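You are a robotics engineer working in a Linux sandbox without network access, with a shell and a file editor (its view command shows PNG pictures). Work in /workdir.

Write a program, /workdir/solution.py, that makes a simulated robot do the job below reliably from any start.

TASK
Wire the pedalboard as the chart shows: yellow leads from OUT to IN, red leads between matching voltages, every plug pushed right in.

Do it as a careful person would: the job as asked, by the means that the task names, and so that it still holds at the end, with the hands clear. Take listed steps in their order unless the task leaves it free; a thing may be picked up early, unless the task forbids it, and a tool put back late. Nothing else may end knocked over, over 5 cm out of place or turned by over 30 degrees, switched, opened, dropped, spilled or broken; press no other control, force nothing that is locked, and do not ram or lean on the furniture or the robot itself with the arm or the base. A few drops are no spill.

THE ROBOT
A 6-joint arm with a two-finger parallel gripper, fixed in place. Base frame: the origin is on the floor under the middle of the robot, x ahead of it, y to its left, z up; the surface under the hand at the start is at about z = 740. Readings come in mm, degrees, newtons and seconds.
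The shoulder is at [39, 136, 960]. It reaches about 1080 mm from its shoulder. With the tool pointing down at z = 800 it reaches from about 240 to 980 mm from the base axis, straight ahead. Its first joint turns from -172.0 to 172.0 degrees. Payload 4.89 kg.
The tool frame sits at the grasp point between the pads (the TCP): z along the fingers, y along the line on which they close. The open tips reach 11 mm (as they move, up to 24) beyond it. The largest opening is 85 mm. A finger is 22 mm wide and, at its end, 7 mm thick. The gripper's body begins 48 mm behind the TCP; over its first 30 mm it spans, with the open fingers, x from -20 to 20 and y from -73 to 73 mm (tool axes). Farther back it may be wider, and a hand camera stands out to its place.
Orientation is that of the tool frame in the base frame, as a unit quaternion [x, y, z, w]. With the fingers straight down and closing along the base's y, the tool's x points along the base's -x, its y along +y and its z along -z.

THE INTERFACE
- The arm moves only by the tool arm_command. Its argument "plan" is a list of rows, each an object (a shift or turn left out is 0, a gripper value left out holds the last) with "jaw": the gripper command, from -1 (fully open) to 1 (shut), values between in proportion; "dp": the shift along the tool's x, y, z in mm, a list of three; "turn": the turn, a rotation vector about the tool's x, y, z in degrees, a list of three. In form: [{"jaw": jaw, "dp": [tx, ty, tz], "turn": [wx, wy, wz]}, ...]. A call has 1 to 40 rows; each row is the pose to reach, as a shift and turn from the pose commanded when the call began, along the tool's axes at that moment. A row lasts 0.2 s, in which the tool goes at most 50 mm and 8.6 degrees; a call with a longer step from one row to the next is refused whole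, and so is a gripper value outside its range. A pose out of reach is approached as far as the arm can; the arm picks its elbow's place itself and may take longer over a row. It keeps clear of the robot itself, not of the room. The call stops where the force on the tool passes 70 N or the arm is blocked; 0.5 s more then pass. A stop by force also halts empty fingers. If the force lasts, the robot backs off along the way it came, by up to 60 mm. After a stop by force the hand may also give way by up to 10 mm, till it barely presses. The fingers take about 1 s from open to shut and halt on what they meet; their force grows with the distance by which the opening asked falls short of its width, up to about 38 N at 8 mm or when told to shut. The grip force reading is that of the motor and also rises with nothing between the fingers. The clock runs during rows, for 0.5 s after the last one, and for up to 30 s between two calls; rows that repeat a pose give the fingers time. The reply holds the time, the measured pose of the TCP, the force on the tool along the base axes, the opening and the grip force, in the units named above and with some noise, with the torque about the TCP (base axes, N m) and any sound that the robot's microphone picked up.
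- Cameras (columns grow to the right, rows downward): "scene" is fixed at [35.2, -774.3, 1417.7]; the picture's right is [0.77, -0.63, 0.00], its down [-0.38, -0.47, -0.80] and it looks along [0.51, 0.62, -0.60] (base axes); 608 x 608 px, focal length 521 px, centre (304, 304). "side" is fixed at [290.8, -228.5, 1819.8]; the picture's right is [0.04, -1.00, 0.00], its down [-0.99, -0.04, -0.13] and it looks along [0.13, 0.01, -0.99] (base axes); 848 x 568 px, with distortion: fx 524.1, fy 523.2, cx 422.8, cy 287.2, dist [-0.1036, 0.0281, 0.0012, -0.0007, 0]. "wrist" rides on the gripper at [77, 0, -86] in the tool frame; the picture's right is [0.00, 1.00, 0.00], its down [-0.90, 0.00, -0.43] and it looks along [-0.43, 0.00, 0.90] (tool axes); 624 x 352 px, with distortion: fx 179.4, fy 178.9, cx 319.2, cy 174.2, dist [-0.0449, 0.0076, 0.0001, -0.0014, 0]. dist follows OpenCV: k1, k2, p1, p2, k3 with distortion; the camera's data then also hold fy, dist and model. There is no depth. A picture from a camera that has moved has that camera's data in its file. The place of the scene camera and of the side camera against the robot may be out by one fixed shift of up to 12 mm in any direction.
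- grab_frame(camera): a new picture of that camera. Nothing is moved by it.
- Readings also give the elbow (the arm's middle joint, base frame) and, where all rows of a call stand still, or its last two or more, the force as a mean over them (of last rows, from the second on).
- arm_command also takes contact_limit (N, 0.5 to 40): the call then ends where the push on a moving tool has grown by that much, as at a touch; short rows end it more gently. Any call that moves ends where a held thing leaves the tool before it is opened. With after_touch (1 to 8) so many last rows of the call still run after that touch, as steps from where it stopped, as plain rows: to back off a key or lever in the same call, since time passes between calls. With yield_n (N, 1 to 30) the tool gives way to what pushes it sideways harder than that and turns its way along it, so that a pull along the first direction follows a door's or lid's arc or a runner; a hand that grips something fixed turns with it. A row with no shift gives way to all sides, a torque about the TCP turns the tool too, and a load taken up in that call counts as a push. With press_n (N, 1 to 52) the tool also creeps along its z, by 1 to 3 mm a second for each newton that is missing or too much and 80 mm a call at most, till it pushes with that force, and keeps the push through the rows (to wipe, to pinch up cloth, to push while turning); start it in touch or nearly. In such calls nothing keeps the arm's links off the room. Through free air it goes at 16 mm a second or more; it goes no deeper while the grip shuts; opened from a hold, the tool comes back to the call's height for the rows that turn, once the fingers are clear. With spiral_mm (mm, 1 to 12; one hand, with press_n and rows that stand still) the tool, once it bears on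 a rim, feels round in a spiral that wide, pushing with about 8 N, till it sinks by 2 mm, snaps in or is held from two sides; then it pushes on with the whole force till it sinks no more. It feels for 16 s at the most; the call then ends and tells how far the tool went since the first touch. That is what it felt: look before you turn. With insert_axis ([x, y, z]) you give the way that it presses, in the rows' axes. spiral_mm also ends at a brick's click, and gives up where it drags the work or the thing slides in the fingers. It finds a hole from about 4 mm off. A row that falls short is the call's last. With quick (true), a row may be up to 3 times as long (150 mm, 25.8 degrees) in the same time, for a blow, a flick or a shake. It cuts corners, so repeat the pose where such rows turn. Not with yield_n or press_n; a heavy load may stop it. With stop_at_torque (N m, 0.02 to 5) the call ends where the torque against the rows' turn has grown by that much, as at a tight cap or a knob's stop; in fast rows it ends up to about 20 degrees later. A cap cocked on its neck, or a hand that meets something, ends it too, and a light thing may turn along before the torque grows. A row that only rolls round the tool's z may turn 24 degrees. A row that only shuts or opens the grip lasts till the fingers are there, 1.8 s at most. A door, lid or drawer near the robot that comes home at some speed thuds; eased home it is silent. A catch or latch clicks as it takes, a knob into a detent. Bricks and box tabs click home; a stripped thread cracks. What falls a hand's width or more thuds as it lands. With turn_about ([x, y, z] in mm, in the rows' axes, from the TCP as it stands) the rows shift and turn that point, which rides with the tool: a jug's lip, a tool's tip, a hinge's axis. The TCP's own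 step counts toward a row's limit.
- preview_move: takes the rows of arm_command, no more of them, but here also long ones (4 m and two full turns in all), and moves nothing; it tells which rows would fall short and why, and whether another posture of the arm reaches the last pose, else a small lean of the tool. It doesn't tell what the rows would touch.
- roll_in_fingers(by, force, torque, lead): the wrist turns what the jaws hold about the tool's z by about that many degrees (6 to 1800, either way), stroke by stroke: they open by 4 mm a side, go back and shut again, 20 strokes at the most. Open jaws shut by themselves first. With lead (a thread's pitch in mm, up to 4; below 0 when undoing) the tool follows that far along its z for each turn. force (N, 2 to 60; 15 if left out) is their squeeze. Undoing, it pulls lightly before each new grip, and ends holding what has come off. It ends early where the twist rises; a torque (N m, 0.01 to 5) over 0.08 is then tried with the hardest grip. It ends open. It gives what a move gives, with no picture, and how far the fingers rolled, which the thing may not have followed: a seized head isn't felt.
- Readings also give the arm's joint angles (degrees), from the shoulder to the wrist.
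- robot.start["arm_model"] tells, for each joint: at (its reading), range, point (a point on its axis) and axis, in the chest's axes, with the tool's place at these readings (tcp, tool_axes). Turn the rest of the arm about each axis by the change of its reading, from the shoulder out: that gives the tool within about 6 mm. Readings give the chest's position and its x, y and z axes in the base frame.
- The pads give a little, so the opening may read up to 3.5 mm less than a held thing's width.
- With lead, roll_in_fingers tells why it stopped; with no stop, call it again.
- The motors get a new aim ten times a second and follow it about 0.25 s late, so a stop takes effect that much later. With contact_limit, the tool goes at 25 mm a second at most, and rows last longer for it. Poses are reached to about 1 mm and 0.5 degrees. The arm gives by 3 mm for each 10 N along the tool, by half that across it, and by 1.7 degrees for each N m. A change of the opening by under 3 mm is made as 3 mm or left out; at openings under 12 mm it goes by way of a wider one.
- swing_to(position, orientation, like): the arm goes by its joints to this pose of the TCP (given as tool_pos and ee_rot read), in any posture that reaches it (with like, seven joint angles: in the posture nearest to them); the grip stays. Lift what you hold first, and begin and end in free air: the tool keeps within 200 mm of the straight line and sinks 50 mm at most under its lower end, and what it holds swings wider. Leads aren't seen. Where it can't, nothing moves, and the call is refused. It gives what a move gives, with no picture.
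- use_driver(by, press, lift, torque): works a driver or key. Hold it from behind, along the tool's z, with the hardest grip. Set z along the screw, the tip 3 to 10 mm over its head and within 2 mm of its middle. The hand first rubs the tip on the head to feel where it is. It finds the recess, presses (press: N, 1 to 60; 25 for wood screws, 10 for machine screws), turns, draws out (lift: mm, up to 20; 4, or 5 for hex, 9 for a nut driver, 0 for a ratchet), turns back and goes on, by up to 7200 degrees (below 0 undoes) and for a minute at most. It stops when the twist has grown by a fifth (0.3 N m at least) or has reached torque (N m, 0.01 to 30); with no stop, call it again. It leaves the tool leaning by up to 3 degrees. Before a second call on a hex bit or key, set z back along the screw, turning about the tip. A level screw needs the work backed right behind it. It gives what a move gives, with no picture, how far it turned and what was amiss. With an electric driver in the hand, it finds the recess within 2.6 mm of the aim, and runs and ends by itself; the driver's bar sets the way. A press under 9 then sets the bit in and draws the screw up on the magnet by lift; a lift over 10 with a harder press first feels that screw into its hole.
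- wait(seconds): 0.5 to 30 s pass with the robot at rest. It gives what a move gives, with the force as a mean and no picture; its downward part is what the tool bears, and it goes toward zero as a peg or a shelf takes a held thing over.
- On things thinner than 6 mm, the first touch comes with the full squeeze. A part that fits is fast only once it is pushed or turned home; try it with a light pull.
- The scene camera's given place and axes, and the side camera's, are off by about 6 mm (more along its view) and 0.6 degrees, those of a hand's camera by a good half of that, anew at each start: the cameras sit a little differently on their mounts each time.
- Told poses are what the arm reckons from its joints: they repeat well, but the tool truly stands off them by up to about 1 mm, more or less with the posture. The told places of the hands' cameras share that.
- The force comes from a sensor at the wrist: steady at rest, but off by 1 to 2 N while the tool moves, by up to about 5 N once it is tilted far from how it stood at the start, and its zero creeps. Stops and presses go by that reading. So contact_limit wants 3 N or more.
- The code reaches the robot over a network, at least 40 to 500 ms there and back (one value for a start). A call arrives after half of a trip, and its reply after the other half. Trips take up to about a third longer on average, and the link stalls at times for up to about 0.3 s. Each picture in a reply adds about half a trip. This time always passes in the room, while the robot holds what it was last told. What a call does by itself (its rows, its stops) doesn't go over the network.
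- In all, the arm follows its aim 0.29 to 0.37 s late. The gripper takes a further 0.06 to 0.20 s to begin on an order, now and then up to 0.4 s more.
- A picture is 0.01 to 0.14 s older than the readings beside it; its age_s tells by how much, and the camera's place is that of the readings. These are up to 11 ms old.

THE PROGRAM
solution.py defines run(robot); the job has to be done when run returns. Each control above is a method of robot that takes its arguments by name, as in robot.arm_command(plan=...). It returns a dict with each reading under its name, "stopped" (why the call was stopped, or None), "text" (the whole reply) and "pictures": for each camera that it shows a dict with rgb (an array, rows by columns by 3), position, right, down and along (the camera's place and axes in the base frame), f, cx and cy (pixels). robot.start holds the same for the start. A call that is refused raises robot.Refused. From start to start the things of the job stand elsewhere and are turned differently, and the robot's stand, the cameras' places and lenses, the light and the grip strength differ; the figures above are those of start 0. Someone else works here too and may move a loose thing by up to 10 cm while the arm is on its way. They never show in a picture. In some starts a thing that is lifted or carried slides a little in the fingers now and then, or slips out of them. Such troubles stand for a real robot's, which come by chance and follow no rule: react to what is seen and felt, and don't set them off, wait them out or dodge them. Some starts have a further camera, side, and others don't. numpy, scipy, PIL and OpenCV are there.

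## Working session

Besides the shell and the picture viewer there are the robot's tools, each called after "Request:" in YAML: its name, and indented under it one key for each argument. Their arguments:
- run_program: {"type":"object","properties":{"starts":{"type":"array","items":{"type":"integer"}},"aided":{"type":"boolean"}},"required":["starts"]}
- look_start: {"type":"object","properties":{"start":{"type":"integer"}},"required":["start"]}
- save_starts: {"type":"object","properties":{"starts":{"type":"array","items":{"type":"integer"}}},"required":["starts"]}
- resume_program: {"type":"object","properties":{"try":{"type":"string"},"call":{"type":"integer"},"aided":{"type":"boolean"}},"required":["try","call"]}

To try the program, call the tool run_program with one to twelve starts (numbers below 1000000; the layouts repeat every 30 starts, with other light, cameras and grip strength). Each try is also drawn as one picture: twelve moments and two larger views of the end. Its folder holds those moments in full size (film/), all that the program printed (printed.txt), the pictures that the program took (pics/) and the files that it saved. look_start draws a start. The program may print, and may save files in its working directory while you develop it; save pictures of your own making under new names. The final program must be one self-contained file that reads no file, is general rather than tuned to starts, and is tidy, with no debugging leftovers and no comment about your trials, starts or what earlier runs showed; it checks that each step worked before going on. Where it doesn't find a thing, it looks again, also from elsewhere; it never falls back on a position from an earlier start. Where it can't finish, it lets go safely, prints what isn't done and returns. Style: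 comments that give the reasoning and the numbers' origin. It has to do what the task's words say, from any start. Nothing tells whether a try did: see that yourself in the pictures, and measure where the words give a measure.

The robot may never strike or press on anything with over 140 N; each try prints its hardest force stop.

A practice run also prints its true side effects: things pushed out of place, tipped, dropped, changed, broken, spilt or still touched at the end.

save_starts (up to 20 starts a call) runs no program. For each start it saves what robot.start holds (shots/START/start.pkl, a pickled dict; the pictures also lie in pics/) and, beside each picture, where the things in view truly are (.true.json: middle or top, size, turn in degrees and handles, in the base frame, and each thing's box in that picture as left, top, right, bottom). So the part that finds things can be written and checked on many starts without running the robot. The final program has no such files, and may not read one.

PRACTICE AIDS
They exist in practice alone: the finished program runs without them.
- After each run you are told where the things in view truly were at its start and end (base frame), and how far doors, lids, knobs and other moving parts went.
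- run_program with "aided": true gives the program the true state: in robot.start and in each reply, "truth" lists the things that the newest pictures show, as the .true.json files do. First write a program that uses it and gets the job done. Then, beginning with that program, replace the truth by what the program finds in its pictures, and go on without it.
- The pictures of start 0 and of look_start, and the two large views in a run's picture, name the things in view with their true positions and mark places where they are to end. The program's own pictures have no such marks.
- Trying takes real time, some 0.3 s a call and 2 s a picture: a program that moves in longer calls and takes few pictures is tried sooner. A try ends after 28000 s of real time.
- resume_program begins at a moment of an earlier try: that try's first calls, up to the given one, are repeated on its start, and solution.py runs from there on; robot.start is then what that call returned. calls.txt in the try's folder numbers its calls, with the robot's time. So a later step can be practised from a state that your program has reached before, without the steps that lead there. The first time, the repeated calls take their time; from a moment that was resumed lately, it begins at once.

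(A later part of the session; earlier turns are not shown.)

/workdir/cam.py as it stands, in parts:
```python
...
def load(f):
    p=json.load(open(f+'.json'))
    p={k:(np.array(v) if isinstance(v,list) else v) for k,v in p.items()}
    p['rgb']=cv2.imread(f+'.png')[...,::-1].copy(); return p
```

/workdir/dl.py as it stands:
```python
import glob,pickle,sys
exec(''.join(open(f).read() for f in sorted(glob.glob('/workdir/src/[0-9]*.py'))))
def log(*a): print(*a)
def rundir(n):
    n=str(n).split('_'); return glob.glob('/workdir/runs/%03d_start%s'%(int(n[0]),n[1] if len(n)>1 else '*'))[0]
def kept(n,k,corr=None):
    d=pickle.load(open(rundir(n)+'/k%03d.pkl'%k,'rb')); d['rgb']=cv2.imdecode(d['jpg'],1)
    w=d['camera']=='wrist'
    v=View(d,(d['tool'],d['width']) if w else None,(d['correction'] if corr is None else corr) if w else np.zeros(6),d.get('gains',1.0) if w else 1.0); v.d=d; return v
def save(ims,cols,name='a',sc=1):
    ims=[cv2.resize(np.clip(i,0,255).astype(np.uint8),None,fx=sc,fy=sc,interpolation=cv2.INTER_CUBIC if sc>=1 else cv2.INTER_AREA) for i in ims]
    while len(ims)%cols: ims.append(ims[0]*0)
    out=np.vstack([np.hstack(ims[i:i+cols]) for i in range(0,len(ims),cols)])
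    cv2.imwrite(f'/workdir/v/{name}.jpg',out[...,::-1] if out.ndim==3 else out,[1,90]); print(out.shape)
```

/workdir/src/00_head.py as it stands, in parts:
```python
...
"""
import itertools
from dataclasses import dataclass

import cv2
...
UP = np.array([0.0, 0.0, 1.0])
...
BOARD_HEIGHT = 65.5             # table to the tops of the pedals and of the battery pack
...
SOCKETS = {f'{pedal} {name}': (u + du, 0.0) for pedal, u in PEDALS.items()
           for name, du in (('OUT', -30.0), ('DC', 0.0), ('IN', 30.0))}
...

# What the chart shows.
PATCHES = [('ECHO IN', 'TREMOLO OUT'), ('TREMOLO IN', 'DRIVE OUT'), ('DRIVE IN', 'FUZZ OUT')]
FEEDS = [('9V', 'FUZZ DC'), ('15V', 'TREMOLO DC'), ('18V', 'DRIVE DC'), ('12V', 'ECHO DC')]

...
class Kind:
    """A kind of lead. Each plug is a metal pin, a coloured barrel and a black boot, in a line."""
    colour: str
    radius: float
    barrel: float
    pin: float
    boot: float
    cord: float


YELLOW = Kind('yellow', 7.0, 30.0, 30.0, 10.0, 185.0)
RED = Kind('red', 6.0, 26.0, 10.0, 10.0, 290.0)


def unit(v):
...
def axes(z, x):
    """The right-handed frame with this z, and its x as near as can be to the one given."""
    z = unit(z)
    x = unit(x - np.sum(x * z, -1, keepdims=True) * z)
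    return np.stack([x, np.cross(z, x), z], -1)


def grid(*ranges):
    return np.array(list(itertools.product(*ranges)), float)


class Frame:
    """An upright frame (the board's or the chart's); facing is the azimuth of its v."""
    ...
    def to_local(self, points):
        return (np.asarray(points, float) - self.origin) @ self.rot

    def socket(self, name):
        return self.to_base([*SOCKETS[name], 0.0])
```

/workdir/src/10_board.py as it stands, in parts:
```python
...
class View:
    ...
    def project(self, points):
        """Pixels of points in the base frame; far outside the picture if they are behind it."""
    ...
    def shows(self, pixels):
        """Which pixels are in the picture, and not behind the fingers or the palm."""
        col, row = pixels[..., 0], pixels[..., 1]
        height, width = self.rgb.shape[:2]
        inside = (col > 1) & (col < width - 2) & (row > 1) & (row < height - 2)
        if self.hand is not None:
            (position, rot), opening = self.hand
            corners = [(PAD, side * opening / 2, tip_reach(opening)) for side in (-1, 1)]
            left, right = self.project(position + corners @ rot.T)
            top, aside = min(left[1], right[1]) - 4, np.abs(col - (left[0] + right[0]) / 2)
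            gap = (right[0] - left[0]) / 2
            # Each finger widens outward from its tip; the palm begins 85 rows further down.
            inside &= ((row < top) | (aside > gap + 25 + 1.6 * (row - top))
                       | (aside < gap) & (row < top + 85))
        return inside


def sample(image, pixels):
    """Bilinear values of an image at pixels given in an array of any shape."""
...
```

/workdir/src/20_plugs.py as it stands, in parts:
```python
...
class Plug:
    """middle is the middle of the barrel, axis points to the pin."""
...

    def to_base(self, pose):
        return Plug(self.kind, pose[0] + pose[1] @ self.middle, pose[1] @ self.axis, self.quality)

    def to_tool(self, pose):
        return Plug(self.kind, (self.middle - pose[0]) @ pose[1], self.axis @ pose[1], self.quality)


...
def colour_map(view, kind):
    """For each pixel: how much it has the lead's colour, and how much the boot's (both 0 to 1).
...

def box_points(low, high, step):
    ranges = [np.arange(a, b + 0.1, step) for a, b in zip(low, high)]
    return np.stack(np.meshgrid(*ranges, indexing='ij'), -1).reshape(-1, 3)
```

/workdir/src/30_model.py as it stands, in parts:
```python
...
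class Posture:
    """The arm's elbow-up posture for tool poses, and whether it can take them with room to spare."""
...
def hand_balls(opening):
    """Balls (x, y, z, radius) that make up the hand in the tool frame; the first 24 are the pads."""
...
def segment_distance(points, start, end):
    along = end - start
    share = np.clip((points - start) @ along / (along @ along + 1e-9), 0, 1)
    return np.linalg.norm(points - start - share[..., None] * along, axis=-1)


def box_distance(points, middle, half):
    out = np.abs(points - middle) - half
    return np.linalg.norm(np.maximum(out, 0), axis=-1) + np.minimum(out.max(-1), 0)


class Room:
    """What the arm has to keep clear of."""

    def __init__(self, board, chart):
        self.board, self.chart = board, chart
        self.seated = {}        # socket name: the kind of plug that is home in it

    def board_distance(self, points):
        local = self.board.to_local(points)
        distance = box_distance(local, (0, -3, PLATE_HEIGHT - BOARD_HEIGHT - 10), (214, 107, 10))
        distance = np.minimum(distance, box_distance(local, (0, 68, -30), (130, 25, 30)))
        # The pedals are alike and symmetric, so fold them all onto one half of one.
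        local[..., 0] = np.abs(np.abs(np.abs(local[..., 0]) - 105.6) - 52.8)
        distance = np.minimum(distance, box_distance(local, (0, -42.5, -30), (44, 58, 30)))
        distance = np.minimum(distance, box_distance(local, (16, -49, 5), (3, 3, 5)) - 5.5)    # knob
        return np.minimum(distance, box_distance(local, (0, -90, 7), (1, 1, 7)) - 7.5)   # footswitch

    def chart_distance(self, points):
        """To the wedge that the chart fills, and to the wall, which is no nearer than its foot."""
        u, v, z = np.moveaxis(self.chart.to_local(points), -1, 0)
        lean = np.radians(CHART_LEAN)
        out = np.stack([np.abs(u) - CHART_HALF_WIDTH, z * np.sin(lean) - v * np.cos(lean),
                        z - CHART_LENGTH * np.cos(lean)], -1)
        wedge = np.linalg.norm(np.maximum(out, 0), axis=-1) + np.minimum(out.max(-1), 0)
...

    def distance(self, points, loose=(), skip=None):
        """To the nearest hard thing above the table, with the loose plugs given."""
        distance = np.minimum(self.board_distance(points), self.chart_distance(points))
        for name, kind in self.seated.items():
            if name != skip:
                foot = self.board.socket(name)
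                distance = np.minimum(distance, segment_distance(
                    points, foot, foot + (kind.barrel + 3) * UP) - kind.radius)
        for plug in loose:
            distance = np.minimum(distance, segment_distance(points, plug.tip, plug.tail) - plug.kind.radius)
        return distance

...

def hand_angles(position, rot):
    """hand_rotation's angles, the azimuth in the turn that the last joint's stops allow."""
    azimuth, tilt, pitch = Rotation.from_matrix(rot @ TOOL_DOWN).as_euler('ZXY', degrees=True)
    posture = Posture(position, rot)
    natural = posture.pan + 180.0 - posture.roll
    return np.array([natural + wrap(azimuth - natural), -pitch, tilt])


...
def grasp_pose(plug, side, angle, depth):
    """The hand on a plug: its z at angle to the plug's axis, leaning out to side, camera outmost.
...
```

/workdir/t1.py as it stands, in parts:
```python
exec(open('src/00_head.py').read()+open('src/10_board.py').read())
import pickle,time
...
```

View /workdir/v/a.jpg

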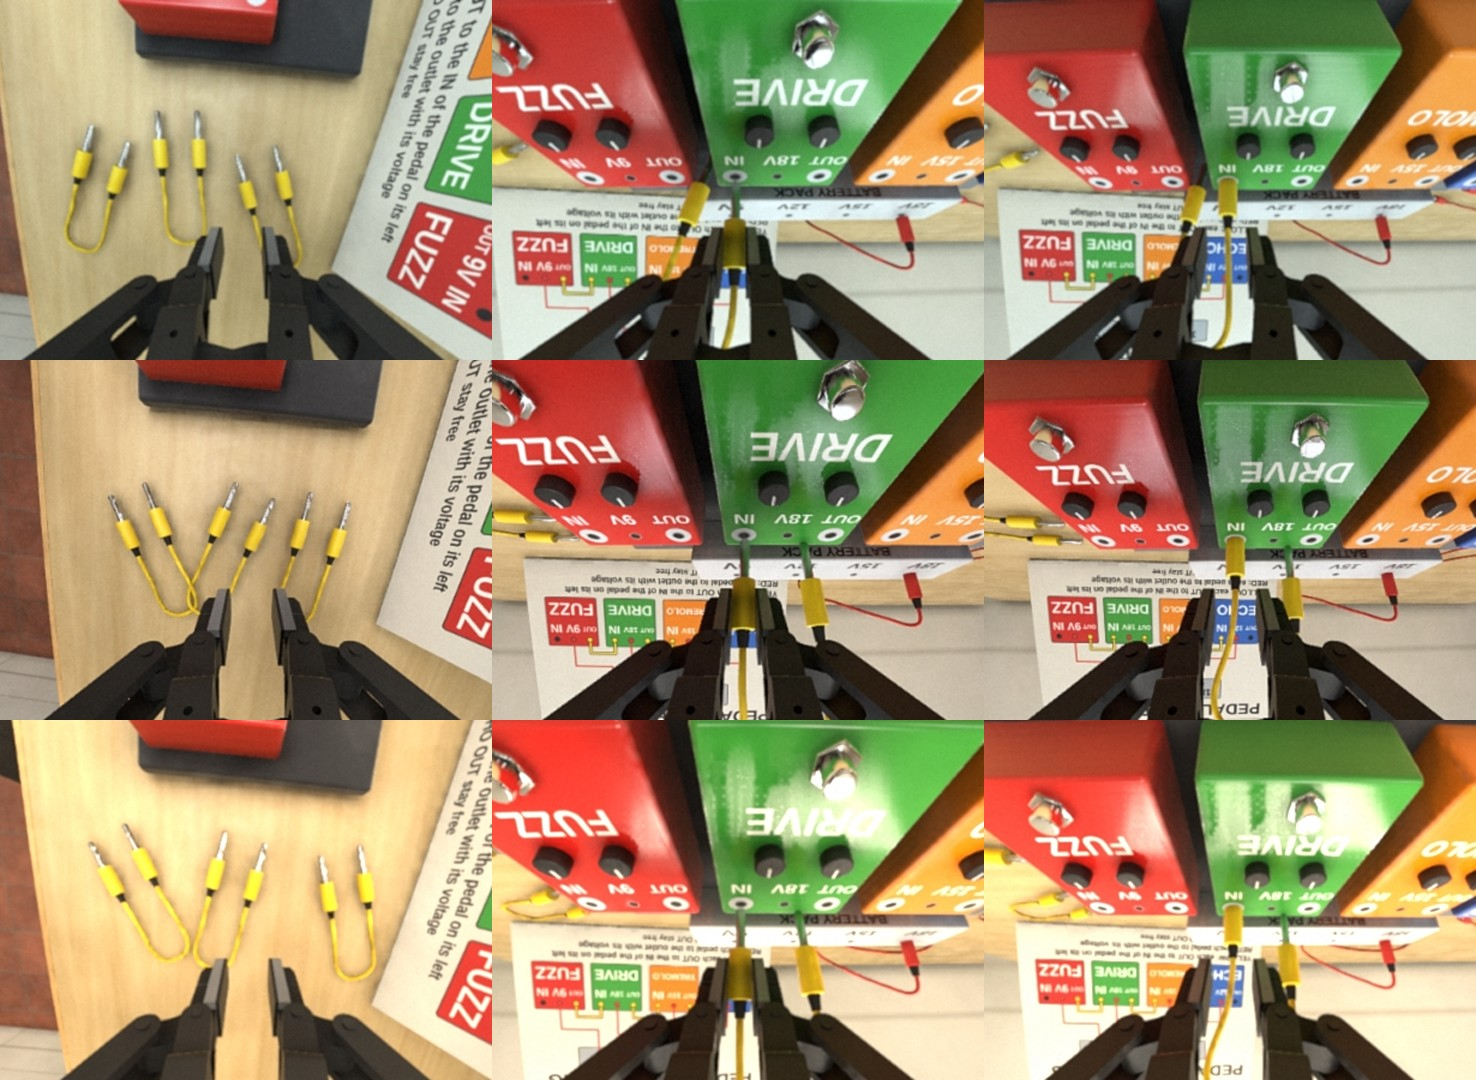

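```bash
cd /workdir
python3 - <<'E'
s=open('src/00_head.py').read()
s=s.replace('''# What the chart shows.
PATCHES''','''# What the chart shows, in the order of work. The patch leads come first, as the limp power leads
# would cover their jacks. The outlets are filled from the left, as the hand leans over those to
# the right. Of each power lead, the socket from which its free end reaches the table comes first.
PATCHES''')
s=s.replace("FEEDS = [('9V', 'FUZZ DC'), ('15V', 'TREMOLO DC'), ('18V', 'DRIVE DC'), ('12V', 'ECHO DC')]","FEEDS = [('18V', 'DRIVE DC'), ('15V', 'TREMOLO DC'), ('ECHO DC', '12V'), ('FUZZ DC', '9V')]")
s=s.replace('''    cord: float


YELLOW = Kind('yellow', 7.0, 30.0, 30.0, 10.0, 185.0)
RED = Kind('red', 6.0, 26.0, 10.0, 10.0, 290.0)
''','''    cord: float
    hang: float     # how far below the TCP the other plug ends when one is held up


YELLOW = Kind('yellow', 7.0, 30.0, 30.0, 10.0, 185.0, 110.0)
RED = Kind('red', 6.0, 26.0, 10.0, 10.0, 290.0, 275.0)
''')
open('src/00_head.py','w').write(s)

s=open('src/10_board.py').read()
s=s.replace('''            top, aside = min(left[1], right[1]) - 4, np.abs(col - (left[0] + right[0]) / 2)
            gap = (right[0] - left[0]) / 2
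            # Each finger widens outward from its tip; the palm begins 85 rows further down.
            inside &= ((row < top) | (aside > gap + 25 + 1.6 * (row - top))
                       | (aside < gap) & (row < top + 85))
''','''            down = row - min(left[1], right[1]) + 4
            aside = np.abs(col - (left[0] + right[0]) / 2) - (right[0] - left[0]) / 2
            # Each finger widens from its tip, faster from its knuckle on; then comes the palm.
            finger = 22 + 0.6 * down + 2.0 * np.maximum(down - 40 + opening / 4, 0)
            inside &= (down < 0) | (aside > finger) | (aside < 0) & (down < 85)
''')
open('src/10_board.py','w').write(s)

s=open('src/20_plugs.py').read()
s=s.replace('''    def to_base(self, pose):
        return Plug(''','''    def moved(self, by):
        return Plug(self.kind, self.middle + by, self.axis, self.quality)

    def to_base(self, pose):
        return Plug(''')
s=s.replace('''def box_points(''','''def axial_offset(view, plug, reach=14.0):
    """How much farther along its axis a plug is than was thought; None if it isn't there.

    The step from the barrel to the black boot shows on their centre line against any background.
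    """
    kind, half = plug.kind, plug.kind.barrel / 2
    sight = view.position - (plug.middle - half * plug.axis)
    frame = axes(plug.axis, sight)
    rim = kind.radius if sight @ plug.axis > 0 else 0.65 * kind.radius    # from behind: the boot's
    step, boot, barrel = 0.25, 20, 32           # 5 mm of the boot and 8 mm of the barrel are compared
    offsets = np.arange(-reach - boot * step, reach + barrel * step, step)
    local = grid((rim,), (-1.2, 0, 1.2), offsets - half).reshape(3, -1, 3)
    pixels = view.project(plug.middle + local @ frame.T)
    r, g, b = (sample(view.rgb, pixels) * view.gains).mean(0).T
    strength = np.minimum(r, g) - b if kind is YELLOW else r - np.maximum(g, b)
    colour = sample(colour_map(view, kind), pixels)[..., 0].mean(0)
    bright = np.maximum(r, g)
    best = None
    for i in range(boot, len(offsets) - barrel):
        behind, ahead = slice(i - boot, i - 4), slice(i + 4, i + barrel)
        if (colour[ahead].mean() > 0.6 and strength[behind].mean() < 0.45 * strength[ahead].mean()
                and bright[behind].mean() < 0.6 * bright[ahead].mean() and view.shows(pixels[1, i])):
            rise = strength[i:i + 6].mean() - strength[i - 6:i].mean()
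            if best is None or rise > best[0]:
                best = rise, offsets[i] - step / 2
    return best and best[1]


def clutter(views, points):
    """For each point: how much of a lead, of either colour, the views show there (0 to 1)."""
    most = np.zeros(points.shape[:-1])
    for view in views:
        pixels = view.project(points)
        for kind in (YELLOW, RED):
            most = np.maximum(most, sample(colour_map(view, kind), pixels)[..., 0] * view.shows(pixels))
    return most


def box_points(''')
open('src/20_plugs.py','w').write(s)

s=open('src/30_model.py').read()
a=s.index('class Room:'); b=s.index('    def board_distance')
s=s[:a]+'''class Room:
    """What the arm has to keep clear of."""

    def __init__(self, board, chart):
        self.board, self.chart = board, chart
        self.seated = {}        # socket name: the kind of plug that is home in it

    @property
    def table(self):
        return self.board.origin[2] - BOARD_HEIGHT

    def plug_in(self, name, kind):
        """A plug as it stands when it is home in this socket."""
        return Plug(kind, self.board.socket(name) + kind.barrel / 2 * UP, -UP)

'''+s[b:]
a=s.index('    def distance(self, points, loose'); b=s.index('def hand_angles')
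s=s[:a]+'''    def distance(self, points, loose=(), skip=()):
        """To the nearest hard thing above the table: with these loose plugs, without those sockets'."""
        distance = np.minimum(self.board_distance(points), self.chart_distance(points))
        for name, kind in self.seated.items():
            if name not in skip:
                foot = self.board.socket(name)
                distance = np.minimum(distance, segment_distance(
                    points, foot, foot + (kind.barrel + 3) * UP) - kind.radius)
        for plug in loose:
            distance = np.minimum(distance, segment_distance(points, plug.tip, plug.tail) - plug.kind.radius)
        return distance

    def cord_distance(self, points, skip=()):
        """To the cords of the plugs that are in. They give way, but shouldn't be caught."""
        distance = np.full(points.shape[:-1], 999.0)
        local = self.board.to_local(points)
        for pair in PATCHES:        # the stiff yellow ones stand as arches
            count = sum(name in self.seated for name in pair)
            if count and not set(pair) & set(skip):
                middle = (SOCKETS[pair[0]][0] + SOCKETS[pair[1]][0]) / 2
                half = (26, 6, 45) if count == 2 else (34, 14, 55)
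                distance = np.minimum(distance, box_distance(local, (middle, 0, 80), half))
        for name, kind in self.seated.items():      # the red ones bend over just above the boot
            if kind is RED and name not in skip:
                distance = np.minimum(distance, box_distance(local, (*SOCKETS[name], 46), (3, 3, 6)) - 5)
        return distance

    def clearance(self, position, rot, opening, loose=(), skip=()):
        """How far the pads and the rest of the arm keep off hard things, how far the pads are over
        the table and the hand from the cords; all of it -99 where the arm can't take the pose."""
        balls = hand_balls(opening)
        posture = Posture(position, rot)
        arm_centres, arm_radii = posture.balls()
        hand = position[..., None, :] + balls[:, :3] @ np.swapaxes(rot, -1, -2)
        centres, radii = np.concatenate([hand, arm_centres], -2), np.concatenate([balls[:, 3], arm_radii])
        gaps = self.distance(centres, loose, skip) - radii
        heights = centres[..., 2] - self.table - radii
        found = [gaps[..., :24], np.minimum(gaps, heights)[..., 24:], heights[..., :24],
                 self.cord_distance(hand, skip) - balls[:, 3]]
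        return Clearance(*(np.where(posture.possible, part.min(-1), -99.0) for part in found))


'''+s[b:]
s=s.replace('''class Room:''','''Clearance = namedtuple('Clearance', 'pads rest table cords')


class Room:''')
open('src/30_model.py','w').write(s)
s=open('src/00_head.py').read()
s=s.replace("import itertools\n","import itertools\nfrom collections import namedtuple\n")
open('src/00_head.py','w').write(s)
E
cat > t5.py <<'E'
exec(open('dl.py').read())
for r in ('9_2','9_13','9_25'):
    o,f,corr,co,cf=pickle.load(open(rundir(r)+'/cal.pkl','rb')); room=Room(Frame(o,f),Frame(co,cf))
    for kind,k0,name in ((RED,7,'18V'),(YELLOW,14,'DRIVE IN')):
        p=Plug(kind,np.array([600.,0,750]),np.array([1.,0,0])); held=p.to_tool(grasp_pose(p,UP,42,kind.radius-.7))
        out=[]
        for k in range(k0,k0+3):
            v=kept(r,k); out.append(axial_offset(v,held.to_base(v.d['tool'])))
        for k in range(k0+2,k0+5):
            v=kept(r,k); out.append(axial_offset(v,room.plug_in(name,kind)))
        print(r,kind.colour,out)
o,f,corr,co,cf=pickle.load(open(rundir('9_2')+'/cal.pkl','rb')); room=Room(Frame(o,f),Frame(co,cf))
print([axial_offset(kept('10_2',k),room.plug_in('18V',RED)) for k in range(1,6)])
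E
python3 t5.py
```

```text
9_2 red [np.float64(-0.375), np.float64(-0.125), np.float64(-6.125), np.float64(-5.375), np.float64(-5.125), np.float64(-5.875)]
9_2 yellow [np.float64(0.125), np.float64(-0.125), np.float64(-1.125), np.float64(-1.375), np.float64(-1.125), np.float64(-1.625)]
9_13 red [np.float64(-0.375), np.float64(-0.375), np.float64(-0.375), np.float64(-0.625), np.float64(-0.625), np.float64(-0.875)]
9_13 yellow [np.float64(0.375), np.float64(1.375), np.float64(1.125), np.float64(-1.125), np.float64(-1.375), np.float64(-1.375)]
9_25 red [np.float64(0.125), np.float64(-0.125), np.float64(-0.375), np.float64(-1.875), np.float64(-1.625), np.float64(-1.875)]
9_25 yellow [np.float64(-0.125), np.float64(0.375), np.float64(0.625), np.float64(-1.375), np.float64(-1.375), np.float64(-1.375)]
[np.float64(-5.375), np.float64(-5.125), np.float64(-1.875), np.float64(-2.125), np.float64(-2.375)]
```

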